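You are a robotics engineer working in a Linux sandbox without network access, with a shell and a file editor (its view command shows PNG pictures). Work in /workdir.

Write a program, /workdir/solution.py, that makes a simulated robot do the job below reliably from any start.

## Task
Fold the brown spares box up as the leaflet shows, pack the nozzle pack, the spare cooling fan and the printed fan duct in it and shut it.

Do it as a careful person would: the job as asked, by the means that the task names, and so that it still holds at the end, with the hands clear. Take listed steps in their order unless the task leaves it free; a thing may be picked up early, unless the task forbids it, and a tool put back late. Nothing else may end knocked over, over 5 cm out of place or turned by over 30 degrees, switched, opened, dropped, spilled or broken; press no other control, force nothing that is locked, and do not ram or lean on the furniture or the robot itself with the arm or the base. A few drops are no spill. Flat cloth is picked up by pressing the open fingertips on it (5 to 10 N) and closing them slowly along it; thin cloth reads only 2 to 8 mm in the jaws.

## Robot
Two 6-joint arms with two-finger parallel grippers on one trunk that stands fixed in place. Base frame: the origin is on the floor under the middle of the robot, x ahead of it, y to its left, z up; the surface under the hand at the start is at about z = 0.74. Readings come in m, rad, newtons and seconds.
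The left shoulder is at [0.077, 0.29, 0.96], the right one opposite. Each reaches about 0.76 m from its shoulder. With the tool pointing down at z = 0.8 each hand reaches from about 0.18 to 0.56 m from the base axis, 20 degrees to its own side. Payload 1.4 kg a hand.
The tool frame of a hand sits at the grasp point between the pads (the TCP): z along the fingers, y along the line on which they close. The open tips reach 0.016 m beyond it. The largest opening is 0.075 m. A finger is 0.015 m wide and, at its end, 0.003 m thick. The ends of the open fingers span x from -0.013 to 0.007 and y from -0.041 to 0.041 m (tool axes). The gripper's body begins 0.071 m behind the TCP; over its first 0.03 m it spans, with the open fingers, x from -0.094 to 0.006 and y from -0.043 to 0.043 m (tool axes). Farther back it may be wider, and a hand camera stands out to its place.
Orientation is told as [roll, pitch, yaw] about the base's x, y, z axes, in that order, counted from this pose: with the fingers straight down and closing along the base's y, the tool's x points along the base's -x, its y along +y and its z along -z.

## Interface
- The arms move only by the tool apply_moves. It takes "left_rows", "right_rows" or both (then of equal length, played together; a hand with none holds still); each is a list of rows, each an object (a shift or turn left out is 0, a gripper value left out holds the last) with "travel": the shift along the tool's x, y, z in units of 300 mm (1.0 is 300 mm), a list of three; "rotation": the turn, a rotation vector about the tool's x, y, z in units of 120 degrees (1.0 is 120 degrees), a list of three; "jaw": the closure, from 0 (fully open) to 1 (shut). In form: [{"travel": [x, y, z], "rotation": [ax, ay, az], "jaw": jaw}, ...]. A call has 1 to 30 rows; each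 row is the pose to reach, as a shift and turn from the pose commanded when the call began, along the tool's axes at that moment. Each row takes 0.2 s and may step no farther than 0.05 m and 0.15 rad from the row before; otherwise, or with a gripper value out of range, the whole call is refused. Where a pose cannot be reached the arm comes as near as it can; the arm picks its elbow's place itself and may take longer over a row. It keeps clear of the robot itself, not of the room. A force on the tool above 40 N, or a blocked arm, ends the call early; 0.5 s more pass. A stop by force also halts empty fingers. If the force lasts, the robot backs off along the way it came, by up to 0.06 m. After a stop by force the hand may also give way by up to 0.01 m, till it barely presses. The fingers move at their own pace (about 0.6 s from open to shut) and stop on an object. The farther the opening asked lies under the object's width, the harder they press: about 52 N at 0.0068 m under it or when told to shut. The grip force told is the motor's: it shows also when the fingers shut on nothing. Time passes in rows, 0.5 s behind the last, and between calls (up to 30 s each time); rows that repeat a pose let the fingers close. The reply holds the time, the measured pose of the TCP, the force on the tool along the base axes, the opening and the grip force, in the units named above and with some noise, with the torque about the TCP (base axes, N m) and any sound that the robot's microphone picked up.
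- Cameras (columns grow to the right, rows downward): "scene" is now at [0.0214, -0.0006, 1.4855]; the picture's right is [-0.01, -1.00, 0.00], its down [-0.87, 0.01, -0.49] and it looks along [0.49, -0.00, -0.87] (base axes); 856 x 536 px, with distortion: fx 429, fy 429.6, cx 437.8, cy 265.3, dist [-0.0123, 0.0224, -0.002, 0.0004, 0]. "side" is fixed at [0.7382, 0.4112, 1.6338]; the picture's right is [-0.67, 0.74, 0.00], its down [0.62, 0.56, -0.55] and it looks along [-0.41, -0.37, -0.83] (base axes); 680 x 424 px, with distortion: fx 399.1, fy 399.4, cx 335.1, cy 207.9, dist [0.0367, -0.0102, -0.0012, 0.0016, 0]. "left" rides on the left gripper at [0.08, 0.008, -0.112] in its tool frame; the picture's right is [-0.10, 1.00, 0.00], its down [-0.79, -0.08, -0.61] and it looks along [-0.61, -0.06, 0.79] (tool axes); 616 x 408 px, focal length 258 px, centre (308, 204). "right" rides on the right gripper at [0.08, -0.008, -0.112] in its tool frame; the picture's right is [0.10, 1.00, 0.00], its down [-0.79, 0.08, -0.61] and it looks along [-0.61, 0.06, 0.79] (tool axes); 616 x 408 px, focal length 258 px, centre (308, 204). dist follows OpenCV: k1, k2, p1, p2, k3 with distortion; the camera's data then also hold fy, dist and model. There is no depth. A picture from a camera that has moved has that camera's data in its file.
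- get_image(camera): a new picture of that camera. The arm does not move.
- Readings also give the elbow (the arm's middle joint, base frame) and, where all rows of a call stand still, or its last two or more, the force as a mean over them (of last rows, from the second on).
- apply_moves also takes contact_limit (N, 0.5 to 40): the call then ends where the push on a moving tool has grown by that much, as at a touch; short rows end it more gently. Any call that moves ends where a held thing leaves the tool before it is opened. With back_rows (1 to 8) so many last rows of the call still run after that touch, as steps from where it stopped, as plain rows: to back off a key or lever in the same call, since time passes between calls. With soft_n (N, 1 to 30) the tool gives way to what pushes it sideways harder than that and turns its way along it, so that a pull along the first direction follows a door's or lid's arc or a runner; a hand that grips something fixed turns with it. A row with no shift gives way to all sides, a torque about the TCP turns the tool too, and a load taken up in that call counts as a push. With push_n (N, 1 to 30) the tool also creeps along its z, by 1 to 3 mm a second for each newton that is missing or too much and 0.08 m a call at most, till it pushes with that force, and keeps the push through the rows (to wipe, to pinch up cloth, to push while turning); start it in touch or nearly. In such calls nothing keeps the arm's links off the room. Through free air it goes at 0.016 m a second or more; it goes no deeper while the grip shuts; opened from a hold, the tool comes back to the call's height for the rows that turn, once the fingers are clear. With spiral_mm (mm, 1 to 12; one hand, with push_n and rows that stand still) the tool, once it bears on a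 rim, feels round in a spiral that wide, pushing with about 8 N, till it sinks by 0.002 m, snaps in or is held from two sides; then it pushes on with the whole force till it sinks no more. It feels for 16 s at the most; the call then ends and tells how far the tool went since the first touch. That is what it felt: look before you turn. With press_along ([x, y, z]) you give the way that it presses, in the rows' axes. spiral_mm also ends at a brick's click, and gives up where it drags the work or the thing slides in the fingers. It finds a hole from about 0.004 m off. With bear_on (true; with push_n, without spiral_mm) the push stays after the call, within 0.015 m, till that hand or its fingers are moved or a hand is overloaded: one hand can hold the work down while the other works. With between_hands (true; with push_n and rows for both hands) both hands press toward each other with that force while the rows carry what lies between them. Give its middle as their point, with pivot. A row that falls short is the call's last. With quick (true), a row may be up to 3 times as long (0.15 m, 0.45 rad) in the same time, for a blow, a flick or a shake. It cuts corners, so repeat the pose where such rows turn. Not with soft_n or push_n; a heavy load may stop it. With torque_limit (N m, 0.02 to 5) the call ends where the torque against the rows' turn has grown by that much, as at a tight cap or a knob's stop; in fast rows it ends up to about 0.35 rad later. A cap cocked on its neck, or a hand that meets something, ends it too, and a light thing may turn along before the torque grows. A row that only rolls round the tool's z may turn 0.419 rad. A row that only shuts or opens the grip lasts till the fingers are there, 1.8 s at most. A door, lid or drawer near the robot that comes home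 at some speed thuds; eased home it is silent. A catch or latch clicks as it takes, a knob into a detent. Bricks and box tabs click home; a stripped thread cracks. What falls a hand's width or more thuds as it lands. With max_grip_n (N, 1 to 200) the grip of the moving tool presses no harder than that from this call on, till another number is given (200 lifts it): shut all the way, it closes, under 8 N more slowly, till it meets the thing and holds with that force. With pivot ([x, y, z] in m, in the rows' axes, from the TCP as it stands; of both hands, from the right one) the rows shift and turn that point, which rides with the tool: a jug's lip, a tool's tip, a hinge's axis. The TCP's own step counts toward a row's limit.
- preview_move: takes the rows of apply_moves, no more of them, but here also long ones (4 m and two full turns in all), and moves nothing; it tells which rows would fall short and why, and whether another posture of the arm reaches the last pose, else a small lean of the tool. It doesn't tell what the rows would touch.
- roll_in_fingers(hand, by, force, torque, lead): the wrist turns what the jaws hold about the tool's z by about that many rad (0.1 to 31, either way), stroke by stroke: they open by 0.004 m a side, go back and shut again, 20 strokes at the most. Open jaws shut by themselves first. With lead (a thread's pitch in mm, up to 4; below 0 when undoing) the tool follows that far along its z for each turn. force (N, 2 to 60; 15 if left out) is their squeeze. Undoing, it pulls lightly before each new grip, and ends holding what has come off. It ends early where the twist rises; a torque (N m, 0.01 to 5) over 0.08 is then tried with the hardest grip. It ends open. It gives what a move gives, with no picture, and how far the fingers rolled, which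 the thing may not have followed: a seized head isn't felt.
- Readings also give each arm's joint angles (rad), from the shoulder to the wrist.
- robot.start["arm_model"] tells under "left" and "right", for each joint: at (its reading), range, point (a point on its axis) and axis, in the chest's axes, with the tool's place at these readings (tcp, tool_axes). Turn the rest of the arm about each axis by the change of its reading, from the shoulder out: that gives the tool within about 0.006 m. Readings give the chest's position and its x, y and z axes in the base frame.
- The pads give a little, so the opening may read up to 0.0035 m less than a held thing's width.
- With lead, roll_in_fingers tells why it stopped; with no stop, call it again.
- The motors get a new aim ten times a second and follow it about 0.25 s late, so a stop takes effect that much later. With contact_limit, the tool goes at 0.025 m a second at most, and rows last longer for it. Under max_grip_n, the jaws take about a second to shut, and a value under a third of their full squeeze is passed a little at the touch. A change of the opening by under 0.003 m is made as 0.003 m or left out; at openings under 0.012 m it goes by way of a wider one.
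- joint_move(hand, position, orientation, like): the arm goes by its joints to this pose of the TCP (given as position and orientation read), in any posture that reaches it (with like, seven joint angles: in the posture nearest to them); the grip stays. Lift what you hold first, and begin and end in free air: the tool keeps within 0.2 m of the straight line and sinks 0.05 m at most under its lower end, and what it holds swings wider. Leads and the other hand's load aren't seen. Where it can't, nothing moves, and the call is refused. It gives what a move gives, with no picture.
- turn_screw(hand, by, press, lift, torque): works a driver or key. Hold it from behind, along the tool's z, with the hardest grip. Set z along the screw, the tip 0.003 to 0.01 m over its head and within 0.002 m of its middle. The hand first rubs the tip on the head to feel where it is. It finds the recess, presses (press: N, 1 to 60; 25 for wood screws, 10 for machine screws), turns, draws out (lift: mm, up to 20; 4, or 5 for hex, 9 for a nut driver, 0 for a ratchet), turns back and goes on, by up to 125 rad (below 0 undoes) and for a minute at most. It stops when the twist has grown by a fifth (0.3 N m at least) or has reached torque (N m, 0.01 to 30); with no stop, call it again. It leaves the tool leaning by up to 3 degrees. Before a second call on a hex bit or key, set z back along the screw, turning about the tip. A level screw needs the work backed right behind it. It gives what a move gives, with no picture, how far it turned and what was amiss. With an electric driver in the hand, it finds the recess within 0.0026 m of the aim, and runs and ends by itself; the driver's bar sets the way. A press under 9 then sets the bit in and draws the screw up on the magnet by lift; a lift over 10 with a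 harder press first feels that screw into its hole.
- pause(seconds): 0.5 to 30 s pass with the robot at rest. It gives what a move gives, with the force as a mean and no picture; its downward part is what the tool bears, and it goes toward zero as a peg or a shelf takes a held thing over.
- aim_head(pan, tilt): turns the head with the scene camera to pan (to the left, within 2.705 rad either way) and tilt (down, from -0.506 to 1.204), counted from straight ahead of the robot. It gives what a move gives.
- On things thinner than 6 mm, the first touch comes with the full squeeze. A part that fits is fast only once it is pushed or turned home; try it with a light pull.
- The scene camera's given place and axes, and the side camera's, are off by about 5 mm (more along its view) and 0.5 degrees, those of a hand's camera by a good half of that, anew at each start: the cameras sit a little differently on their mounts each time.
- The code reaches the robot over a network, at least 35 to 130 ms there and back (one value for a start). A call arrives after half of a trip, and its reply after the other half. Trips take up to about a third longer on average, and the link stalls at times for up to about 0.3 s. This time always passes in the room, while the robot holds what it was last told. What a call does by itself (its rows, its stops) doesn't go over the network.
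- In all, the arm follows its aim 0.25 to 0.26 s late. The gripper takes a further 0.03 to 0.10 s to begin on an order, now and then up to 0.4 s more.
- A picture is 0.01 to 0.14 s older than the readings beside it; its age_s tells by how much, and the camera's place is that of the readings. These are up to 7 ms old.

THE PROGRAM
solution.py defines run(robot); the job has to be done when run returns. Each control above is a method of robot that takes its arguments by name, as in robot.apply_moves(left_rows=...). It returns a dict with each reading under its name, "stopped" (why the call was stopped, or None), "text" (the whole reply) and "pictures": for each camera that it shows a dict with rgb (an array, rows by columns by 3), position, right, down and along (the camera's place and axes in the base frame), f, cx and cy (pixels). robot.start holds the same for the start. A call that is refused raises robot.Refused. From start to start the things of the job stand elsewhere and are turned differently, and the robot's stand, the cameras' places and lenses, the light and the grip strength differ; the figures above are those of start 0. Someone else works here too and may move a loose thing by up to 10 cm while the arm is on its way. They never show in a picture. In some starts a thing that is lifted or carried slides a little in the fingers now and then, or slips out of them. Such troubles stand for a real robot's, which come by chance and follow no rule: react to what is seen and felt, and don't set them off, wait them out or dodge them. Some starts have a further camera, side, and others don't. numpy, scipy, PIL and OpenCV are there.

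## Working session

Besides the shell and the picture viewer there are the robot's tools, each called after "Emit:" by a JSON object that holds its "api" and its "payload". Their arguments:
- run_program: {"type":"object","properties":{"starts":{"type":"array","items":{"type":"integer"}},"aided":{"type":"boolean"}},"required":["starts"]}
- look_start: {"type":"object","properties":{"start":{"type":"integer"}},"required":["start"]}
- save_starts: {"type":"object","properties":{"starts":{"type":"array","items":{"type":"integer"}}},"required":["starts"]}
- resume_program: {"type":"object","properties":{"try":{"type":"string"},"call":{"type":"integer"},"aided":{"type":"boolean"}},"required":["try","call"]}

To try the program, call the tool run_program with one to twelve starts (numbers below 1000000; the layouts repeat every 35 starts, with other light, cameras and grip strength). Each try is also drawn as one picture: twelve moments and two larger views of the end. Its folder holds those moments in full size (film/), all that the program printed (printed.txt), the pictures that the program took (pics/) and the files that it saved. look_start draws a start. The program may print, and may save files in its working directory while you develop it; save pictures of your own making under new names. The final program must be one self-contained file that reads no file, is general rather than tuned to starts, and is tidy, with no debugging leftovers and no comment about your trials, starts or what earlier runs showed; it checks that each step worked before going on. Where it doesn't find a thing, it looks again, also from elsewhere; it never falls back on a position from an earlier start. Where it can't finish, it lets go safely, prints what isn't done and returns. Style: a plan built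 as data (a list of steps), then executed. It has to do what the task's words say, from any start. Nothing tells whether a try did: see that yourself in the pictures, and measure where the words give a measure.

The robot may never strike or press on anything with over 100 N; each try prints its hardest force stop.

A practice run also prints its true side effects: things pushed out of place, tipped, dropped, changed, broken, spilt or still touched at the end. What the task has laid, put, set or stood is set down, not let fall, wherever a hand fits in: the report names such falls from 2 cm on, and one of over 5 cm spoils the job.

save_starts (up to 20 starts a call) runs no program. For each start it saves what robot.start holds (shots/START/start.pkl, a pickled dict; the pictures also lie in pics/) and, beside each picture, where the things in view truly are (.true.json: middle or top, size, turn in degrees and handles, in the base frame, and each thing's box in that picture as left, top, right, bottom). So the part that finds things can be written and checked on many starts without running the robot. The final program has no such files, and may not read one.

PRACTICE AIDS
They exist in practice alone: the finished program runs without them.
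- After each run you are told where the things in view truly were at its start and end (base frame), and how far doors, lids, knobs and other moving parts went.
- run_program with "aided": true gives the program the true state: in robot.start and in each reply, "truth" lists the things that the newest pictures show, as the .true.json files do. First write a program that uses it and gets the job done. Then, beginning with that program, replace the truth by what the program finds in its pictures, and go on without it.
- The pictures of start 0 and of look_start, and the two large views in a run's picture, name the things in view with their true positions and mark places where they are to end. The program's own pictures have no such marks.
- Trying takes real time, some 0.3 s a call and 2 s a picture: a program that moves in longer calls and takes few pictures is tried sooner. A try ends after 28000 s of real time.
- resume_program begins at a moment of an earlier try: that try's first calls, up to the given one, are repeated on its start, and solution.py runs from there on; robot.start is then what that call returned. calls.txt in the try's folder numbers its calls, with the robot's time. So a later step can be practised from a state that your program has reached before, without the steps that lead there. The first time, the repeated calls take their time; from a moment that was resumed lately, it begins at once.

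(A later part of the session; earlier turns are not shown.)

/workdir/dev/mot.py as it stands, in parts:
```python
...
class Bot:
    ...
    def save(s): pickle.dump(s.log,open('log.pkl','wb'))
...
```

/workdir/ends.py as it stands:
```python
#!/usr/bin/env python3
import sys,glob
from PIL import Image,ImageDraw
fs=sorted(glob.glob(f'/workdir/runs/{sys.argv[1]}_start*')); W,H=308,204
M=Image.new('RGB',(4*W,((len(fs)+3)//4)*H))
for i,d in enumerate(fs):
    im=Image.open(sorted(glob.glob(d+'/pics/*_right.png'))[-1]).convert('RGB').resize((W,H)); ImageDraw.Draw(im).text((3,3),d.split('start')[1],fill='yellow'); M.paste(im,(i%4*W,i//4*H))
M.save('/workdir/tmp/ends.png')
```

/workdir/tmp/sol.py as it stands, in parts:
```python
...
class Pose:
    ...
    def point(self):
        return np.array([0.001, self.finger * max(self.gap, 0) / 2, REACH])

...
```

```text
start 215: the program ran to its end; ended at 1540 s after 537 calls; force stops 0; side effects: none; picture: runs/108_start215/film.png
truly, at the start (base frame, m): brown spares box middle [0.444, 0.228, 0.741], turned 25.0 degrees; nozzle pack middle [0.614, -0.171, 0.758], turned -78.0 degrees; brown spares box inside top [0.443, 0.23, 0.743], turned 25.0 degrees; spare cooling fan middle [0.447, -0.205, 0.759], turned -78.0 degrees; printed fan duct middle [0.53, -0.188, 0.759], turned -78.0 degrees; brown spares box left side middle [0.343, 0.181, 0.741], turned to 0.0 degrees (shut 90.0, open 0.0); brown spares box left front ear middle [0.383, 0.095, 0.741], turned to -0.0 degrees (shut 90.0, open 0.0); brown spares box left back ear middle [0.304, 0.266, 0.741], turned to 0.0 degrees (shut 90.0, open 0.0); brown spares box front wall middle [0.483, 0.143, 0.741], turned to -0.0 degrees (shut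 90.0, open 0.0); brown spares box wall top middle [0.495, 0.118, 0.741], turned to -0.0 degrees (shut 90.0, open 0.0); brown spares box back wall middle [0.404, 0.313, 0.741], turned to -0.0 degrees (shut 90.0, open 0.0); brown spares box inner wall middle [0.506, 0.093, 0.741], turned to -0.0 degrees (shut 90.0, open 0.0); brown spares box left lid wing middle [0.275, 0.354, 0.741], turned to 0.0 degrees (shut 90.0, open 0.0); brown spares box lid middle [0.367, 0.394, 0.741], turned to -0.0 degrees (shut 90.0, open 0.0); brown spares box right side middle [0.545, 0.275, 0.741], turned to -0.0 degrees (shut 90.0, open 0.0); brown spares box right front ear middle [0.584, 0.188, 0.741], turned to -0.0 degrees (shut 90.0, open 0.0)
truly, at the end (base frame, m): brown spares box middle [0.402, 0.141, 0.741], turned 2.0 degrees; nozzle pack middle [0.401, 0.116, 0.752], turned 0.0 degrees; brown spares box inside top [0.402, 0.142, 0.743], turned 2.0 degrees; spare cooling fan middle [0.431, 0.174, 0.753], turned 3.0 degrees; printed fan duct middle [0.369, 0.173, 0.753], turned 92.0 degrees; brown spares box left back ear middle [0.34, 0.204, 0.766], turned to 89.5 degrees (shut 90.0, open 0.0); brown spares box back wall middle [0.399, 0.211, 0.766], turned to 87.7 degrees (shut 90.0, open 0.0); brown spares box right back ear middle [0.458, 0.209, 0.766], turned to 89.4 degrees (shut 90.0, open 0.0); brown spares box lid middle [0.401, 0.148, 0.787], turned to 95.3 degrees (shut 90.0, open 0.0); brown spares box left lid wing middle [0.322, 0.142, 0.769], turned to 97.8 degrees (shut 90.0, open 0.0); brown spares box left side middle [0.315, 0.137, 0.766], turned to 89.8 degrees (shut 90.0, open 0.0); brown spares box right lid wing middle [0.48, 0.149, 0.769], turned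 to 100.7 degrees (shut 90.0, open 0.0); spares order board middle [0.526, -0.189, 0.744], turned -78.0 degrees; brown spares box right side middle [0.488, 0.144, 0.766], turned to 89.8 degrees (shut 90.0, open 0.0)
truly, parts that move: brown spares box left side turns from 90 (shut) to 0 (open) degrees: 0 at the start, 0 to 153.1 on the way, 89.8 at the end; brown spares box left front ear turns from 90 (shut) to 0 (open) degrees: -0 at the start, -51.5 to 149.5 on the way, 89.6 at the end; brown spares box left back ear turns from 90 (shut) to 0 (open) degrees: 0 at the start, -51.5 to 154.1 on the way, 89.5 at the end; brown spares box front wall turns from 90 (shut) to 0 (open) degrees: -0 at the start, -1.4 to 90.6 on the way, 89.4 at the end; brown spares box wall top turns from 90 (shut) to 0 (open) degrees: -0 at the start, -0.2 to 90.9 on the way, 88.8 at the end; brown spares box back wall turns from 90 (shut) to 0 (open) degrees: -0 at the start, -0.7 to 90.6 on the way, 87.7 at the end; brown spares box inner wall turns from 90 (shut) to 0 (open) degrees: -0 at the start, -0 to 154.7 on the way, 90.4 at the end; brown spares box left lid wing turns from 90 (shut) to 0 (open) degrees: 0 at the start, 0 to 164.6 on the way, 97.8 at the end
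The box is folded, packed and shut.

start 216: the program ran to its end; ended at 1597 s after 547 calls; force stops 0; side effects: none; picture: runs/108_start216/film.png
truly, at the start (base frame, m): brown spares box middle [0.509, 0.134, 0.741], turned 7.0 degrees; nozzle pack middle [0.643, -0.327, 0.758], turned 151.0 degrees; brown spares box inside top [0.509, 0.135, 0.743], turned 7.0 degrees; spare cooling fan middle [0.726, -0.178, 0.759], turned 151.0 degrees; printed fan duct middle [0.684, -0.253, 0.759], turned 151.0 degrees; brown spares box left side middle [0.399, 0.12, 0.741], turned to -0.0 degrees (shut 90.0, open 0.0); brown spares box left front ear middle [0.411, 0.026, 0.741], turned to -0.0 degrees (shut 90.0, open 0.0); brown spares box left back ear middle [0.388, 0.213, 0.741], turned to 0.0 degrees (shut 90.0, open 0.0); brown spares box front wall middle [0.521, 0.041, 0.741], turned to -0.0 degrees (shut 90.0, open 0.0); brown spares box wall top middle [0.524, 0.013, 0.741], turned to -0.0 degrees (shut 90.0, open 0.0); brown spares box back wall middle [0.498, 0.227, 0.741], turned to -0.0 degrees (shut 90.0, open 0.0); brown spares box inner wall middle [0.528, -0.014, 0.741], turned to 0.0 degrees (shut 90.0, open 0.0); brown spares box left lid wing middle [0.387, 0.305, 0.741], turned to 0.0 degrees (shut 90.0, open 0.0); brown spares box lid middle [0.487, 0.315, 0.741], turned to -0.0 degrees (shut 90.0, open 0.0); brown spares box right side middle [0.62, 0.147, 0.741], turned to -0.0 degrees (shut 90.0, open 0.0); brown spares box right front ear middle [0.631, 0.053, 0.741], turned to -0.0 degrees (shut 90.0, open 0.0)
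truly, at the end (base frame, m): brown spares box middle [0.449, 0.143, 0.741], turned -1.0 degrees; nozzle pack middle [0.436, 0.123, 0.752], turned 180.0 degrees; brown spares box inside top [0.449, 0.144, 0.743], turned -1.0 degrees; spare cooling fan middle [0.483, 0.178, 0.753], turned -91.0 degrees; printed fan duct middle [0.419, 0.177, 0.753], turned -92.0 degrees; brown spares box left back ear middle [0.391, 0.209, 0.766], turned to 89.5 degrees (shut 90.0, open 0.0); brown spares box back wall middle [0.45, 0.213, 0.766], turned to 87.6 degrees (shut 90.0, open 0.0); brown spares box right back ear middle [0.509, 0.208, 0.766], turned to 89.5 degrees (shut 90.0, open 0.0); brown spares box left lid wing middle [0.371, 0.148, 0.769], turned to 99.3 degrees (shut 90.0, open 0.0); brown spares box left side middle [0.363, 0.144, 0.766], turned to 89.8 degrees (shut 90.0, open 0.0); brown spares box lid middle [0.45, 0.15, 0.787], turned to 95.3 degrees (shut 90.0, open 0.0)
truly, parts that move: brown spares box left side turns from 90 (shut) to 0 (open) degrees: -0 at the start, -0 to 145.1 on the way, 89.8 at the end; brown spares box left front ear turns from 90 (shut) to 0 (open) degrees: -0 at the start, -20.1 to 154.3 on the way, 89.6 at the end; brown spares box left back ear turns from 90 (shut) to 0 (open) degrees: 0 at the start, -20.5 to 154.6 on the way, 89.5 at the end; brown spares box front wall turns from 90 (shut) to 0 (open) degrees: -0 at the start, -4.1 to 90.6 on the way, 89.4 at the end; brown spares box wall top turns from 90 (shut) to 0 (open) degrees: -0 at the start, -0.1 to 90.3 on the way, 88.4 at the end; brown spares box back wall turns from 90 (shut) to 0 (open) degrees: -0 at the start, -1.3 to 90.6 on the way, 87.6 at the end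; brown spares box inner wall turns from 90 (shut) to 0 (open) degrees: 0 at the start, 0 to 154.5 on the way, 90.7 at the end; brown spares box left lid wing turns from 90 (shut) to 0 (open) degrees: 0 at the start, 0 to 166.9 on the way, 99.3 at the end
pack the nozzle pack: stopped in row 15 (right hand): the held thing left the tool; the commanded pose is now the measured one
The box is folded, packed and shut.

start 217: the program ran to its end; ended at 1393 s after 491 calls; force stops 1, the hardest at 40 N; side effects: none; picture: runs/108_start217/film.png
truly, at the start (base frame, m): brown spares box middle [0.405, 0.113, 0.741], turned -5.0 degrees; nozzle pack middle [0.621, -0.165, 0.758], turned -86.0 degrees; brown spares box inside top [0.406, 0.114, 0.743], turned -5.0 degrees; spare cooling fan middle [0.451, -0.176, 0.759], turned -86.0 degrees; printed fan duct middle [0.536, -0.171, 0.759], turned -86.0 degrees; brown spares box left side middle [0.295, 0.121, 0.741], turned to -0.0 degrees (shut 90.0, open 0.0); brown spares box left front ear middle [0.287, 0.027, 0.741], turned to -0.0 degrees (shut 90.0, open 0.0); brown spares box front wall middle [0.398, 0.019, 0.741], turned to -0.0 degrees (shut 90.0, open 0.0); brown spares box wall top middle [0.396, -0.009, 0.741], turned to -0.0 degrees (shut 90.0, open 0.0); brown spares box left back ear middle [0.302, 0.214, 0.741], turned to 0.0 degrees (shut 90.0, open 0.0); brown spares box inner wall middle [0.394, -0.036, 0.741], turned to 0.0 degrees (shut 90.0, open 0.0); brown spares box back wall middle [0.413, 0.206, 0.741], turned to -0.0 degrees (shut 90.0, open 0.0); brown spares box right side middle [0.516, 0.104, 0.741], turned to -0.0 degrees (shut 90.0, open 0.0);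 brown spares box right front ear middle [0.509, 0.009, 0.741], turned to -0.0 degrees (shut 90.0, open 0.0); brown spares box left lid wing middle [0.32, 0.305, 0.741], turned to 0.0 degrees (shut 90.0, open 0.0); brown spares box right back ear middle [0.524, 0.197, 0.741], turned to 0.0 degrees (shut 90.0, open 0.0)
truly, at the end (base frame, m): brown spares box middle [0.403, 0.127, 0.741], turned 2.0 degrees; nozzle pack middle [0.401, 0.101, 0.752], turned 1.0 degrees; brown spares box inside top [0.403, 0.129, 0.743], turned 2.0 degrees; spare cooling fan middle [0.433, 0.167, 0.753], turned 2.0 degrees; printed fan duct middle [0.37, 0.165, 0.753], turned -85.0 degrees; brown spares box left back ear middle [0.341, 0.191, 0.766], turned to 89.4 degrees (shut 90.0, open 0.0); brown spares box back wall middle [0.4, 0.197, 0.766], turned to 87.7 degrees (shut 90.0, open 0.0); brown spares box right back ear middle [0.459, 0.195, 0.766], turned to 89.4 degrees (shut 90.0, open 0.0); brown spares box lid middle [0.403, 0.134, 0.787], turned to 95.3 degrees (shut 90.0, open 0.0); brown spares box left lid wing middle [0.324, 0.129, 0.769], turned to 98.4 degrees (shut 90.0, open 0.0); yellow towel middle [0.675, 0.639, 0.765], its own corners [[0.705, 0.739, 0.748], [0.605, 0.658, 0.741], [0.649, 0.518, 0.743], [0.724, 0.686, 0.755]], 20% lying open; brown spares box left side middle [0.317, 0.124, 0.766], turned to 89.8 degrees (shut 90.0, open 0.0); brown spares box right lid wing middle [0.482, 0.135, 0.769], turned to 100.4 degrees (shut 90.0, open 0.0)
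truly, parts that move: brown spares box left side turns from 90 (shut) to 0 (open) degrees: -0 at the start, -0 to 144.6 on the way, 89.8 at the end; brown spares box left front ear turns from 90 (shut) to 0 (open) degrees: -0 at the start, -18.7 to 154.4 on the way, 89.6 at the end; brown spares box front wall turns from 90 (shut) to 0 (open) degrees: -0 at the start, -0.2 to 91.1 on the way, 89.4 at the end; brown spares box wall top turns from 90 (shut) to 0 (open) degrees: -0 at the start, -0.2 to 89.7 on the way, 87.6 at the end; brown spares box left back ear turns from 90 (shut) to 0 (open) degrees: 0 at the start, -19.1 to 154.7 on the way, 89.4 at the end; brown spares box inner wall turns from 90 (shut) to 0 (open) degrees: 0 at the start, 0 to 154.7 on the way, 91.5 at the end; brown spares box back wall turns from 90 (shut) to 0 (open) degrees: -0 at the start, -1.6 to 90.6 on the way, 87.7 at the end; brown spares box right side turns from 90 (shut) to 0 (open) degrees: -0 at the start, -0 to 152 on the way, 89.8 at the end
The box is folded, packed and shut.

start 218: the program ran to its end; ended at 1454 s after 510 calls; force stops 0; side effects: none; picture: runs/108_start218/film.png
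truly, at the start (base frame, m): brown spares box middle [0.391, 0.208, 0.741], turned 19.0 degrees; nozzle pack middle [0.55, -0.091, 0.758], turned -50.0 degrees; brown spares box inside top [0.39, 0.21, 0.743], turned 19.0 degrees; spare cooling fan middle [0.42, -0.2, 0.759], turned -50.0 degrees; printed fan duct middle [0.485, -0.146, 0.759], turned -50.0 degrees; brown spares box left side middle [0.286, 0.173, 0.741], turned to -0.0 degrees (shut 90.0, open 0.0); brown spares box front wall middle [0.421, 0.12, 0.741], turned to -0.0 degrees (shut 90.0, open 0.0); brown spares box left front ear middle [0.316, 0.083, 0.741], turned to -0.0 degrees (shut 90.0, open 0.0); brown spares box back wall middle [0.361, 0.297, 0.741], turned to -0.0 degrees (shut 90.0, open 0.0); brown spares box left back ear middle [0.256, 0.262, 0.741], turned to 0.0 degrees (shut 90.0, open 0.0); brown spares box wall top middle [0.43, 0.093, 0.741], turned to -0.0 degrees (shut 90.0, open 0.0); brown spares box inner wall middle [0.438, 0.067, 0.741], turned to 0.0 degrees (shut 90.0, open 0.0); brown spares box right side middle [0.496, 0.244, 0.741], turned to -0.0 degrees (shut 90.0, open 0.0); brown spares box right front ear middle [0.526, 0.154, 0.741], turned to -0.0 degrees (shut 90.0, open 0.0); brown spares box right back ear middle [0.467, 0.332, 0.741], turned to 0.0 degrees (shut 90.0, open 0.0); brown spares box lid middle [0.333, 0.381, 0.741], turned to -0.0 degrees (shut 90.0, open 0.0)
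truly, at the end (base frame, m): brown spares box middle [0.398, 0.141, 0.741], turned 1.0 degrees; brown spares box inside top [0.398, 0.142, 0.743], turned 1.0 degrees; spare cooling fan middle [0.428, 0.183, 0.753], turned 2.0 degrees; printed fan duct middle [0.37, 0.176, 0.753], turned 92.0 degrees; brown spares box left back ear middle [0.337, 0.205, 0.766], turned to 90.0 degrees (shut 90.0, open 0.0); brown spares box back wall middle [0.396, 0.211, 0.766], turned to 87.7 degrees (shut 90.0, open 0.0); brown spares box right back ear middle [0.455, 0.208, 0.766], turned to 89.9 degrees (shut 90.0, open 0.0); brown spares box lid middle [0.398, 0.148, 0.788], turned to 94.7 degrees (shut 90.0, open 0.0); brown spares box left lid wing middle [0.319, 0.143, 0.77], turned to 100.1 degrees (shut 90.0, open 0.0); brown spares box left side middle [0.311, 0.139, 0.766], turned to 89.7 degrees (shut 90.0, open 0.0); box leaflet middle [0.66, 0.28, 0.873], turned -91.0 degrees; brown spares box right lid wing middle [0.476, 0.147, 0.77], turned to 100.3 degrees (shut 90.0, open 0.0); yellow towel middle [0.625, 0.739, 0.765], its own corners [[0.655, 0.839, 0.748], [0.555, 0.758, 0.741], [0.599, 0.618, 0.743], [0.674, 0.786, 0.755]], 20% lying open; brown spares box right side middle [0.485, 0.143, 0.766], turned to 89.7 degrees (shut 90.0, open 0.0)
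truly, parts that move: brown spares box left side turns from 90 (shut) to 0 (open) degrees: -0 at the start, -0 to 141.4 on the way, 89.7 at the end; brown spares box front wall turns from 90 (shut) to 0 (open) degrees: -0 at the start, -0.1 to 90.6 on the way, 89.4 at the end; brown spares box left front ear turns from 90 (shut) to 0 (open) degrees: -0 at the start, -15.4 to 154.1 on the way, 89.6 at the end; brown spares box back wall turns from 90 (shut) to 0 (open) degrees: -0 at the start, -0.6 to 90.6 on the way, 87.7 at the end; brown spares box left back ear turns from 90 (shut) to 0 (open) degrees: 0 at the start, -15.3 to 154.9 on the way, 90 at the end; brown spares box wall top turns from 90 (shut) to 0 (open) degrees: -0 at the start, -1.1 to 92.7 on the way, 90.7 at the end; brown spares box inner wall turns from 90 (shut) to 0 (open) degrees: 0 at the start, 0 to 154.7 on the way, 88.4 at the end; brown spares box right side turns from 90 (shut) to 0 (open) degrees: -0 at the start, -0 to 148.1 on the way, 89.7 at the end
The box is folded, packed and shut.

start 219: the program ran to its end; ended at 1535 s after 520 calls; force stops 0; side effects: none; picture: runs/108_start219/film.png
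truly, at the start (base frame, m): brown spares box middle [0.515, 0.249, 0.741], turned 9.0 degrees; nozzle pack middle [0.429, -0.127, 0.758], turned 121.0 degrees; brown spares box inside top [0.514, 0.251, 0.743], turned 9.0 degrees; spare cooling fan middle [0.575, -0.039, 0.759], turned 121.0 degrees; printed fan duct middle [0.502, -0.083, 0.759], turned 121.0 degrees; brown spares box left side middle [0.405, 0.232, 0.741], turned to -0.0 degrees (shut 90.0, open 0.0); brown spares box left front ear middle [0.42, 0.138, 0.741], turned to -0.0 degrees (shut 90.0, open 0.0); brown spares box left back ear middle [0.391, 0.324, 0.741], turned to 0.0 degrees (shut 90.0, open 0.0); brown spares box front wall middle [0.529, 0.156, 0.741], turned to -0.0 degrees (shut 90.0, open 0.0); brown spares box wall top middle [0.534, 0.129, 0.741], turned to -0.0 degrees (shut 90.0, open 0.0); brown spares box inner wall middle [0.538, 0.102, 0.741], turned to 0.0 degrees (shut 90.0, open 0.0); brown spares box back wall middle [0.5, 0.342, 0.741], turned to -0.0 degrees (shut 90.0, open 0.0); brown spares box left lid wing middle [0.387, 0.416, 0.741], turned to 0.0 degrees (shut 90.0, open 0.0); brown spares box lid middle [0.486, 0.429, 0.741], turned to -0.0 degrees (shut 90.0, open 0.0); brown spares box right side middle [0.625, 0.266, 0.741], turned to -0.0 degrees (shut 90.0, open 0.0); brown spares box right front ear middle [0.639, 0.173, 0.741], turned to -0.0 degrees (shut 90.0, open 0.0)
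truly, at the end (base frame, m): brown spares box middle [0.397, 0.147, 0.741], turned 4.0 degrees; nozzle pack middle [0.398, 0.119, 0.752], turned -175.0 degrees; brown spares box inside top [0.397, 0.149, 0.743], turned 4.0 degrees; spare cooling fan middle [0.418, 0.192, 0.753], turned 180.0 degrees; printed fan duct middle [0.366, 0.186, 0.753], turned -176.0 degrees; brown spares box back wall middle [0.392, 0.217, 0.766], turned to 87.6 degrees (shut 90.0, open 0.0); brown spares box left back ear middle [0.334, 0.209, 0.766], turned to 89.4 degrees (shut 90.0, open 0.0); brown spares box right back ear middle [0.451, 0.217, 0.766], turned to 89.4 degrees (shut 90.0, open 0.0); brown spares box lid middle [0.396, 0.154, 0.788], turned to 94.9 degrees (shut 90.0, open 0.0); brown spares box left lid wing middle [0.317, 0.147, 0.769], turned to 98.4 degrees (shut 90.0, open 0.0); brown spares box left side middle [0.31, 0.142, 0.766], turned to 89.7 degrees (shut 90.0, open 0.0); brown spares box right lid wing middle [0.475, 0.157, 0.769], turned to 99.9 degrees (shut 90.0, open 0.0); brown spares box right side middle [0.483, 0.153, 0.766], turned to 89.7 degrees (shut 90.0, open 0.0)
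truly, parts that move: brown spares box left side turns from 90 (shut) to 0 (open) degrees: -0 at the start, -0 to 141.5 on the way, 89.7 at the end; brown spares box left front ear turns from 90 (shut) to 0 (open) degrees: -0 at the start, -14.7 to 154.6 on the way, 89.6 at the end; brown spares box left back ear turns from 90 (shut) to 0 (open) degrees: 0 at the start, -14.7 to 154 on the way, 89.4 at the end; brown spares box front wall turns from 90 (shut) to 0 (open) degrees: -0 at the start, -0.2 to 90.7 on the way, 89.4 at the end; brown spares box wall top turns from 90 (shut) to 0 (open) degrees: -0 at the start, -0.2 to 90.2 on the way, 88 at the end; brown spares box inner wall turns from 90 (shut) to 0 (open) degrees: 0 at the start, 0 to 154.8 on the way, 91.2 at the end; brown spares box back wall turns from 90 (shut) to 0 (open) degrees: -0 at the start, -1.1 to 90.6 on the way, 87.6 at the end; brown spares box left lid wing turns from 90 (shut) to 0 (open) degrees: 0 at the start, 0 to 166 on the way, 98.4 at the end
pack the fan duct: the fingers have missed the fan duct
The box is folded, packed and shut.

start 220: the program ran to its end; ended at 1605 s after 548 calls; force stops 1, the hardest at 40 N; side effects: none; picture: runs/108_start220/film.png
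truly, at the start (base frame, m): brown spares box middle [0.447, 0.241, 0.741], turned 3.0 degrees; nozzle pack middle [0.376, -0.058, 0.758], turned 1.0 degrees; brown spares box inside top [0.447, 0.242, 0.743], turned 3.0 degrees; spare cooling fan middle [0.381, -0.228, 0.759], turned 1.0 degrees; printed fan duct middle [0.378, -0.143, 0.759], turned 1.0 degrees; brown spares box left front ear middle [0.342, 0.139, 0.741], turned to -0.0 degrees (shut 90.0, open 0.0); spares order board middle [0.379, -0.148, 0.744], turned 1.0 degrees; brown spares box left side middle [0.336, 0.234, 0.741], turned to -0.0 degrees (shut 90.0, open 0.0); brown spares box wall top middle [0.454, 0.119, 0.741], turned to -0.0 degrees (shut 90.0, open 0.0); brown spares box front wall middle [0.452, 0.147, 0.741], turned to -0.0 degrees (shut 90.0, open 0.0); brown spares box inner wall middle [0.456, 0.092, 0.741], turned to 0.0 degrees (shut 90.0, open 0.0); brown spares box left back ear middle [0.33, 0.327, 0.741], turned to 0.0 degrees (shut 90.0, open 0.0); brown spares box back wall middle [0.441, 0.334, 0.741], turned to -0.0 degrees (shut 90.0, open 0.0); brown spares box right front ear middle [0.563, 0.153, 0.741], turned to -0.0 degrees (shut 90.0, open 0.0); brown spares box right side middle [0.558, 0.247, 0.741], turned to -0.0 degrees (shut 90.0, open 0.0); brown spares box left lid wing middle [0.335, 0.42, 0.741], turned to 0.0 degrees (shut 90.0, open 0.0)
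truly, at the end (base frame, m): brown spares box middle [0.397, 0.141, 0.741], turned 4.0 degrees; nozzle pack middle [0.401, 0.129, 0.752], turned 5.0 degrees; brown spares box inside top [0.397, 0.142, 0.743], turned 4.0 degrees; spare cooling fan middle [0.429, 0.172, 0.753], turned 94.0 degrees; printed fan duct middle [0.364, 0.17, 0.753], turned 95.0 degrees; brown spares box back wall middle [0.392, 0.21, 0.766], turned to 87.7 degrees (shut 90.0, open 0.0); brown spares box left back ear middle [0.333, 0.202, 0.766], turned to 89.9 degrees (shut 90.0, open 0.0); brown spares box right back ear middle [0.451, 0.211, 0.766], turned to 89.9 degrees (shut 90.0, open 0.0); brown spares box lid middle [0.397, 0.148, 0.788], turned to 94.8 degrees (shut 90.0, open 0.0); brown spares box left lid wing middle [0.318, 0.139, 0.769], turned to 98.5 degrees (shut 90.0, open 0.0); spares order board middle [0.379, -0.148, 0.744], turned 2.0 degrees; brown spares box left side middle [0.311, 0.134, 0.766], turned to 89.7 degrees (shut 90.0, open 0.0); brown spares box right lid wing middle [0.476, 0.151, 0.769], turned to 97.7 degrees (shut 90.0, open 0.0); box leaflet middle [0.696, 0.319, 0.873], turned -88.0 degrees
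truly, parts that move: brown spares box left front ear turns from 90 (shut) to 0 (open) degrees: -0 at the start, -26.1 to 153.4 on the way, 89.6 at the end; brown spares box left side turns from 90 (shut) to 0 (open) degrees: -0 at the start, -0 to 145.5 on the way, 89.7 at the end; brown spares box wall top turns from 90 (shut) to 0 (open) degrees: -0 at the start, -0 to 90 on the way, 86.5 at the end; brown spares box front wall turns from 90 (shut) to 0 (open) degrees: -0 at the start, -0.1 to 91.2 on the way, 89.4 at the end; brown spares box inner wall turns from 90 (shut) to 0 (open) degrees: 0 at the start, 0 to 155.1 on the way, 92.7 at the end; brown spares box left back ear turns from 90 (shut) to 0 (open) degrees: 0 at the start, -26 to 154.5 on the way, 89.9 at the end; brown spares box back wall turns from 90 (shut) to 0 (open) degrees: -0 at the start, -0.8 to 90.6 on the way, 87.7 at the end; brown spares box right front ear turns from 90 (shut) to 0 (open) degrees: -0 at the start, -15.8 to 154.3 on the way, 89.6 at the end
The box is folded, packed and shut.

start 221: the program ran to its end; ended at 1417 s after 513 calls; force stops 1, the hardest at 40 N; side effects: none; picture: runs/108_start221/film.png
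truly, at the start (base frame, m): brown spares box middle [0.388, 0.117, 0.741], turned 13.0 degrees; nozzle pack middle [0.534, -0.338, 0.758], turned -171.0 degrees; brown spares box inside top [0.387, 0.119, 0.743], turned 13.0 degrees; spare cooling fan middle [0.508, -0.17, 0.759], turned -171.0 degrees; printed fan duct middle [0.521, -0.254, 0.759], turned -171.0 degrees; brown spares box left side middle [0.28, 0.092, 0.741], turned to -0.0 degrees (shut 90.0, open 0.0); brown spares box left front ear middle [0.302, -0.001, 0.741], turned to -0.0 degrees (shut 90.0, open 0.0); brown spares box front wall middle [0.409, 0.026, 0.741], turned to -0.0 degrees (shut 90.0, open 0.0); brown spares box left back ear middle [0.258, 0.183, 0.741], turned to 0.0 degrees (shut 90.0, open 0.0); brown spares box wall top middle [0.416, -0.001, 0.741], turned to -0.0 degrees (shut 90.0, open 0.0); brown spares box back wall middle [0.366, 0.209, 0.741], turned to -0.0 degrees (shut 90.0, open 0.0); brown spares box inner wall middle [0.422, -0.028, 0.741], turned to 0.0 degrees (shut 90.0, open 0.0); brown spares box right side middle [0.496, 0.143, 0.741], turned to -0.0 degrees (shut 90.0, open 0.0); brown spares box right front ear middle [0.518, 0.051, 0.741], turned to -0.0 degrees (shut 90.0, open 0.0); brown spares box left lid wing middle [0.247, 0.274, 0.741], turned to 0.0 degrees (shut 90.0, open 0.0); brown spares box right back ear middle [0.474, 0.234, 0.741], turned to 0.0 degrees (shut 90.0, open 0.0)
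truly, at the end (base frame, m): brown spares box middle [0.398, 0.136, 0.741], turned 1.0 degrees; nozzle pack middle [0.399, 0.11, 0.752], turned 1.0 degrees; brown spares box inside top [0.398, 0.138, 0.743], turned 1.0 degrees; spare cooling fan middle [0.43, 0.165, 0.753], turned -87.0 degrees; printed fan duct middle [0.369, 0.169, 0.753], turned -178.0 degrees; brown spares box left back ear middle [0.338, 0.201, 0.766], turned to 89.4 degrees (shut 90.0, open 0.0); brown spares box back wall middle [0.397, 0.206, 0.766], turned to 87.6 degrees (shut 90.0, open 0.0); brown spares box right back ear middle [0.456, 0.203, 0.766], turned to 89.4 degrees (shut 90.0, open 0.0); spares order board middle [0.521, -0.249, 0.744], turned -171.0 degrees; yellow towel middle [0.625, 0.639, 0.765], its own corners [[0.655, 0.739, 0.748], [0.555, 0.658, 0.741], [0.599, 0.518, 0.743], [0.674, 0.686, 0.755]], 20% lying open; brown spares box lid middle [0.398, 0.143, 0.788], turned to 94.9 degrees (shut 90.0, open 0.0); brown spares box left lid wing middle [0.319, 0.14, 0.769], turned to 98.8 degrees (shut 90.0, open 0.0); brown spares box left side middle [0.311, 0.135, 0.766], turned to 89.8 degrees (shut 90.0, open 0.0); brown spares box right lid wing middle [0.477, 0.142, 0.769], turned to 100.3 degrees (shut 90.0, open 0.0)
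truly, parts that move: brown spares box left side turns from 90 (shut) to 0 (open) degrees: -0 at the start, -0 to 144.9 on the way, 89.8 at the end; brown spares box left front ear turns from 90 (shut) to 0 (open) degrees: -0 at the start, -19.7 to 154.3 on the way, 89.6 at the end; brown spares box front wall turns from 90 (shut) to 0 (open) degrees: -0 at the start, -0.2 to 90.6 on the way, 89.4 at the end; brown spares box left back ear turns from 90 (shut) to 0 (open) degrees: 0 at the start, -20 to 154.6 on the way, 89.4 at the end; brown spares box wall top turns from 90 (shut) to 0 (open) degrees: -0 at the start, -0 to 87.9 on the way, 86 at the end; brown spares box back wall turns from 90 (shut) to 0 (open) degrees: -0 at the start, -1 to 90.6 on the way, 87.6 at the end; brown spares box inner wall turns from 90 (shut) to 0 (open) degrees: 0 at the start, 0 to 154.6 on the way, 93.2 at the end; brown spares box right side turns from 90 (shut) to 0 (open) degrees: -0 at the start, -0 to 146.8 on the way, 89.8 at the end
raise the near side: stopped in row 8 (left hand): the force on the tool passed its limit at 40 N (the readings are from after the stop); the commanded pose is now the measured one
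The box is folded, packed and shut.

start 222: the program ran to its end; ended at 1559 s after 530 calls; force stops 1, the hardest at 40 N; side effects: none; picture: runs/108_start222/film.png
truly, at the start (base frame, m): brown spares box middle [0.452, 0.287, 0.741], turned 16.0 degrees; nozzle pack middle [0.468, -0.05, 0.758], turned 56.0 degrees; brown spares box inside top [0.451, 0.289, 0.743], turned 16.0 degrees; spare cooling fan middle [0.609, -0.146, 0.759], turned 56.0 degrees; printed fan duct middle [0.539, -0.098, 0.759], turned 56.0 degrees; brown spares box left side middle [0.345, 0.257, 0.741], turned to -0.0 degrees (shut 90.0, open 0.0); brown spares box left front ear middle [0.371, 0.166, 0.741], turned to -0.0 degrees (shut 90.0, open 0.0); brown spares box left back ear middle [0.32, 0.347, 0.741], turned to 0.0 degrees (shut 90.0, open 0.0); brown spares box front wall middle [0.478, 0.197, 0.741], turned to -0.0 degrees (shut 90.0, open 0.0); brown spares box back wall middle [0.426, 0.378, 0.741], turned to -0.0 degrees (shut 90.0, open 0.0); brown spares box wall top middle [0.485, 0.17, 0.741], turned to -0.0 degrees (shut 90.0, open 0.0); brown spares box left lid wing middle [0.304, 0.438, 0.741], turned to 0.0 degrees (shut 90.0, open 0.0); brown spares box inner wall middle [0.493, 0.144, 0.741], turned to -0.0 degrees (shut 90.0, open 0.0); brown spares box lid middle [0.402, 0.463, 0.741], turned to 0.0 degrees (shut 90.0, open 0.0); brown spares box right side middle [0.559, 0.318, 0.741], turned to -0.0 degrees (shut 90.0, open 0.0); brown spares box right front ear middle [0.585, 0.227, 0.741], turned to -0.0 degrees (shut 90.0, open 0.0)
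truly, at the end (base frame, m): brown spares box middle [0.407, 0.133, 0.741], turned -3.0 degrees; nozzle pack middle [0.405, 0.101, 0.752], turned 177.0 degrees; brown spares box inside top [0.407, 0.135, 0.743], turned -3.0 degrees; spare cooling fan middle [0.44, 0.152, 0.753], turned 87.0 degrees; printed fan duct middle [0.379, 0.171, 0.753], turned 177.0 degrees; brown spares box left back ear middle [0.351, 0.202, 0.766], turned to 90.0 degrees (shut 90.0, open 0.0); brown spares box back wall middle [0.41, 0.203, 0.766], turned to 87.7 degrees (shut 90.0, open 0.0); brown spares box right back ear middle [0.469, 0.196, 0.766], turned to 89.9 degrees (shut 90.0, open 0.0); brown spares box lid middle [0.407, 0.14, 0.787], turned to 95.0 degrees (shut 90.0, open 0.0); brown spares box left lid wing middle [0.328, 0.142, 0.769], turned to 98.5 degrees (shut 90.0, open 0.0); brown spares box left side middle [0.32, 0.137, 0.766], turned to 89.8 degrees (shut 90.0, open 0.0); brown spares box right lid wing middle [0.486, 0.134, 0.769], turned to 100.0 degrees (shut 90.0, open 0.0)
truly, parts that move: brown spares box left side turns from 90 (shut) to 0 (open) degrees: -0 at the start, -0 to 147.5 on the way, 89.8 at the end; brown spares box left front ear turns from 90 (shut) to 0 (open) degrees: -0 at the start, -31.3 to 154.7 on the way, 89.6 at the end; brown spares box left back ear turns from 90 (shut) to 0 (open) degrees: 0 at the start, -31.2 to 154.3 on the way, 90 at the end; brown spares box front wall turns from 90 (shut) to 0 (open) degrees: -0 at the start, -0.6 to 90.9 on the way, 89.4 at the end; brown spares box back wall turns from 90 (shut) to 0 (open) degrees: -0 at the start, -1.2 to 90.6 on the way, 87.7 at the end; brown spares box wall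 top turns from 90 (shut) to 0 (open) degrees: -0 at the start, -1.1 to 90.2 on the way, 87.7 at the end; brown spares box left lid wing turns from 90 (shut) to 0 (open) degrees: 0 at the start, 0 to 166.1 on the way, 98.5 at the end; brown spares box inner wall turns from 90 (shut) to 0 (open) degrees: -0 at the start, -0 to 154.8 on the way, 91.5 at the end
The box is folded, packed and shut.

start 223: the program ran to its end; ended at 1646 s after 604 calls; force stops 0; side effects: none; picture: runs/108_start223/film.png
truly, at the start (base frame, m): brown spares box middle [0.393, 0.241, 0.741], turned -25.0 degrees; nozzle pack middle [0.499, -0.198, 0.758], turned 173.0 degrees; brown spares box inside top [0.393, 0.242, 0.743], turned -25.0 degrees; spare cooling fan middle [0.521, -0.029, 0.759], turned 173.0 degrees; printed fan duct middle [0.51, -0.113, 0.759], turned 173.0 degrees; brown spares box wall top middle [0.341, 0.131, 0.741], turned to -0.0 degrees (shut 90.0, open 0.0); brown spares box inner wall middle [0.33, 0.106, 0.741], turned to 0.0 degrees (shut 90.0, open 0.0); brown spares box front wall middle [0.353, 0.156, 0.741], turned to -0.0 degrees (shut 90.0, open 0.0); brown spares box left front ear middle [0.252, 0.202, 0.741], turned to -0.0 degrees (shut 90.0, open 0.0); brown spares box left side middle [0.292, 0.288, 0.741], turned to -0.0 degrees (shut 90.0, open 0.0); brown spares box right front ear middle [0.453, 0.108, 0.741], turned to -0.0 degrees (shut 90.0, open 0.0); brown spares box right side middle [0.493, 0.194, 0.741], turned to -0.0 degrees (shut 90.0, open 0.0); brown spares box back wall middle [0.432, 0.326, 0.741], turned to -0.0 degrees (shut 90.0, open 0.0); brown spares box left back ear middle [0.332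, 0.372, 0.741], turned to 0.0 degrees (shut 90.0, open 0.0); brown spares box right back ear middle [0.533, 0.278, 0.741], turned to 0.0 degrees (shut 90.0, open 0.0); brown spares box lid middle [0.47, 0.406, 0.741], turned to -0.0 degrees (shut 90.0, open 0.0)
truly, at the end (base frame, m): brown spares box middle [0.396, 0.146, 0.741], turned 3.0 degrees; nozzle pack middle [0.395, 0.117, 0.752], turned -176.0 degrees; brown spares box inside top [0.396, 0.148, 0.743], turned 3.0 degrees; spare cooling fan middle [0.425, 0.184, 0.753], turned -87.0 degrees; printed fan duct middle [0.362, 0.178, 0.753], turned -176.0 degrees; brown spares box back wall middle [0.392, 0.216, 0.766], turned to 87.7 degrees (shut 90.0, open 0.0); brown spares box left back ear middle [0.333, 0.208, 0.766], turned to 90.1 degrees (shut 90.0, open 0.0); brown spares box right back ear middle [0.451, 0.215, 0.766], turned to 90.1 degrees (shut 90.0, open 0.0); brown spares box lid middle [0.396, 0.153, 0.787], turned to 95.2 degrees (shut 90.0, open 0.0); brown spares box left lid wing middle [0.317, 0.146, 0.769], turned to 100.8 degrees (shut 90.0, open 0.0); brown spares box left side middle [0.31, 0.141, 0.766], turned to 89.8 degrees (shut 90.0, open 0.0); brown spares box right lid wing middle [0.475, 0.155, 0.769], turned to 99.3 degrees (shut 90.0, open 0.0); brown spares box right side middle [0.482, 0.151, 0.766], turned to 89.8 degrees (shut 90.0, open 0.0)
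truly, parts that move: brown spares box wall top turns from 90 (shut) to 0 (open) degrees: -0 at the start, -0.5 to 90.1 on the way, 87.9 at the end; brown spares box inner wall turns from 90 (shut) to 0 (open) degrees: 0 at the start, 0 to 154.9 on the way, 91.3 at the end; brown spares box front wall turns from 90 (shut) to 0 (open) degrees: -0 at the start, -0.2 to 90.7 on the way, 89.4 at the end; brown spares box left front ear turns from 90 (shut) to 0 (open) degrees: -0 at the start, -18.3 to 154.4 on the way, 89.6 at the end; brown spares box left side turns from 90 (shut) to 0 (open) degrees: -0 at the start, -0 to 144.5 on the way, 89.8 at the end; brown spares box right front ear turns from 90 (shut) to 0 (open) degrees: -0 at the start, -27.8 to 154.5 on the way, 89.6 at the end; brown spares box right side turns from 90 (shut) to 0 (open) degrees: -0 at the start, -0 to 148 on the way, 89.8 at the end; brown spares box back wall turns from 90 (shut) to 0 (open) degrees: -0 at the start, -2.5 to 90.6 on the way, 87.7 at the end
raise the near side: a move fell short
raise the near side: a move fell short
raise the near side: a move fell short
raise the near side: a move fell short
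raise the near side: a move fell short
fold an ear in: a move fell short
fold an ear in: a move fell short
fold an ear in: a move fell short
The box is folded, packed and shut.
```

```bash
cd /workdir && cp solution.py final_ctx17a.py && rm -rf src_ctx17a && cp -r src src_ctx17a && ./ends.py 108 && cat runs/108_start216/printed.txt && grep -n -i "short" runs/108_start223/calls.txt | cut -c1-400 | head -20
```

```text
pack the nozzle pack: stopped in row 15 (right hand): the held thing left the tool; the commanded pose is now the measured one
The box is folded, packed and shut.
```

View /workdir/tmp/ends.png

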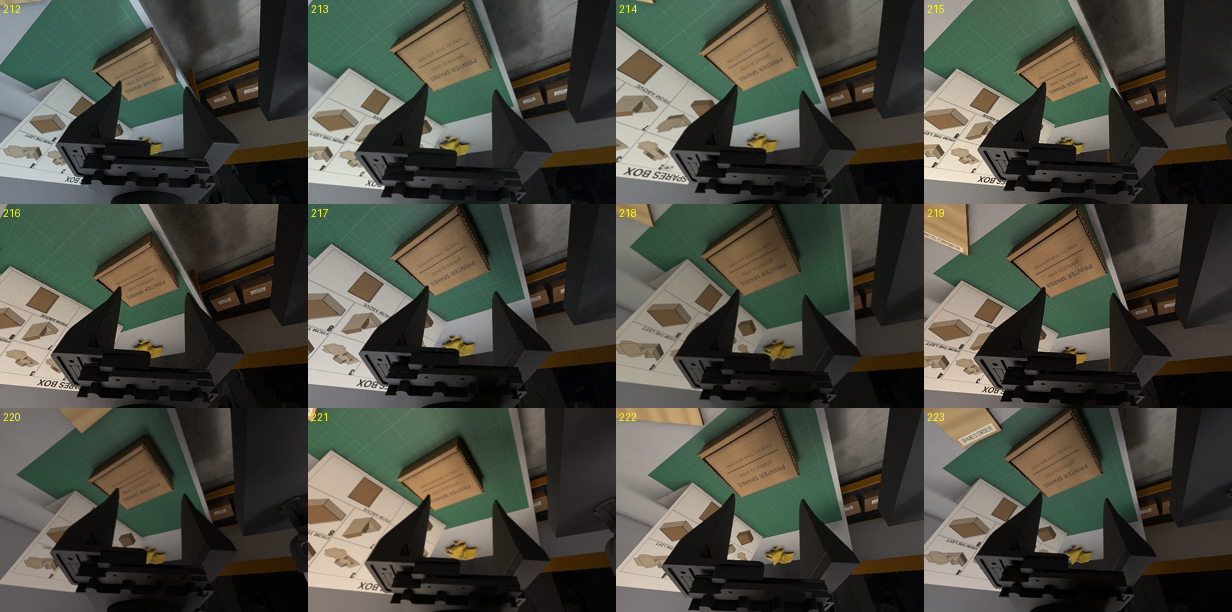

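View /workdir/runs/108_start218/film.png

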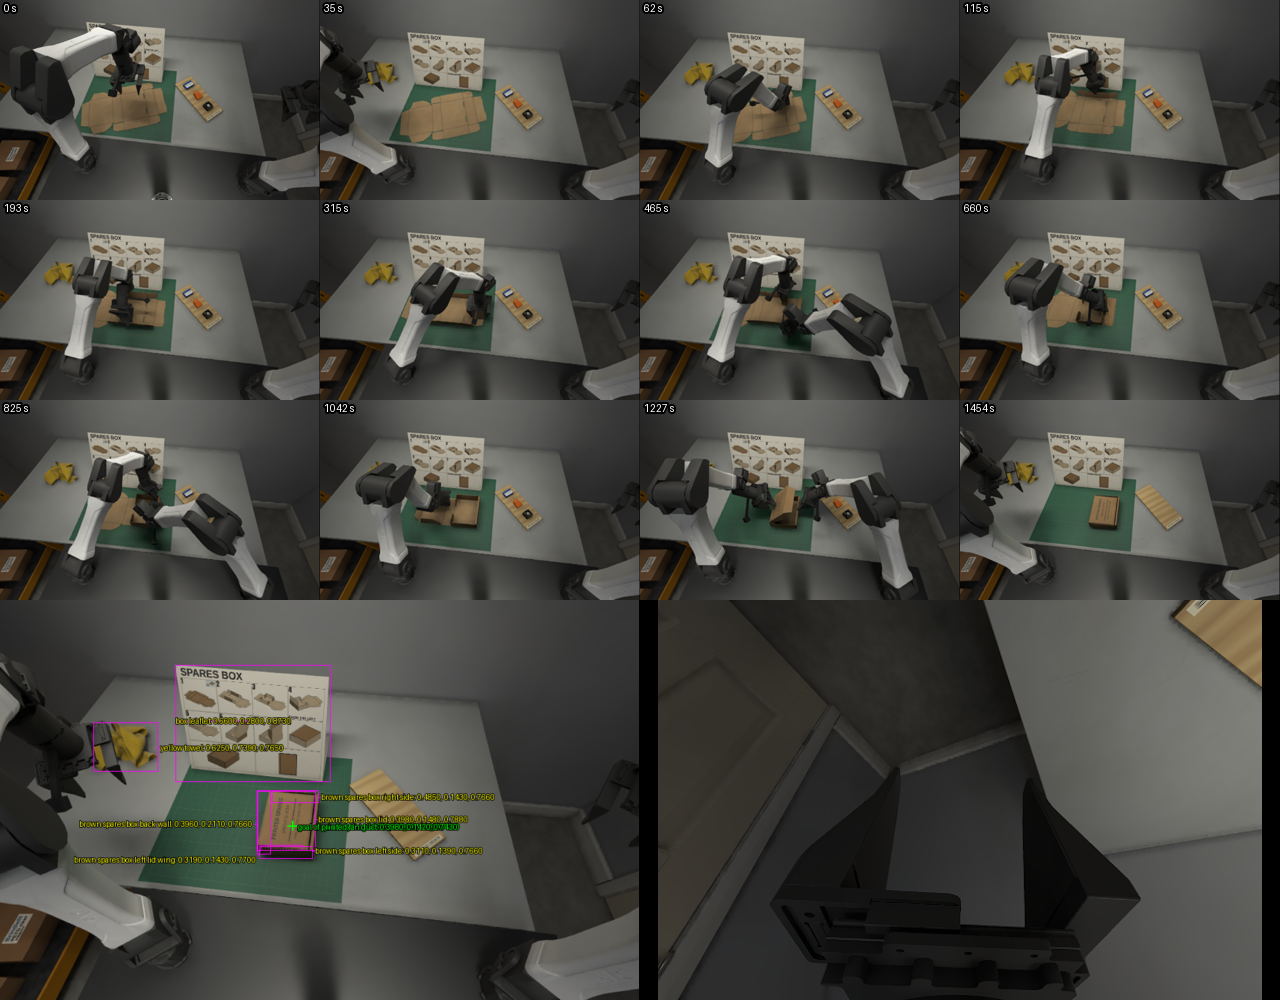

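```bash
cd /workdir && ls runs/108_start218 runs/108_start218/film; ls runs/108_start218/pics | grep png | tail -50; head -5 runs/108_start223/calls.txt | cut -c1-300
```

```text
runs/108_start218:
calls.txt
film
film.png
pics
printed.txt
solution.py

runs/108_start218/film:
00_0s.png
01_35s.png
02_62s.png
03_115s.png
04_193s.png
05_315s.png
06_465s.png
07_660s.png
08_825s.png
09_1042s.png
10_1227s.png
11_1454s.png
272_left.png
279_left.png
281_left.png
287_left.png
290_left.png
295_left.png
297_left.png
299_left.png
303_right.png
326_left.png
346_left.png
361_left.png
363_left.png
369_left.png
371_left.png
378_left.png
381_left.png
387_left.png
389_left.png
396_left.png
398_left.png
404_left.png
406_left.png
413_left.png
415_left.png
421_left.png
423_left.png
430_left.png
432_left.png
438_left.png
440_right.png
442_right.png
445_left.png
455_left.png
457_right.png
459_right.png
477_left.png
480_right.png
485_right.png
490_right.png
492_right.png
499_right.png
504_right.png
506_right.png
511_right.png
516_right.png
518_right.png
521_right.png
534_right.png
565_right.png
1 3.1 s apply_moves
2 5.7 s apply_moves
3 6.9 s aim_head
4 6.9 s get_image
5 7.2 s get_image
```

```bash
cd /workdir && python3 -c "
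from PIL import Image
n=['490','492','504','506','518','521']
im=[Image.open(f'runs/108_start218/pics/{k}_right.png') for k in n]
w,h=im[0].size
M=Image.new('RGB',(3*w,2*h))
for i,x in enumerate(im): M.paste(x.point(lambda v:min(255,int(v*1.6))),((i%3)*w,(i//3)*h))
M.resize((3*w*3//4,2*h*3//4)).save('tmp/m218.png')"
```

```text
(no output)
```

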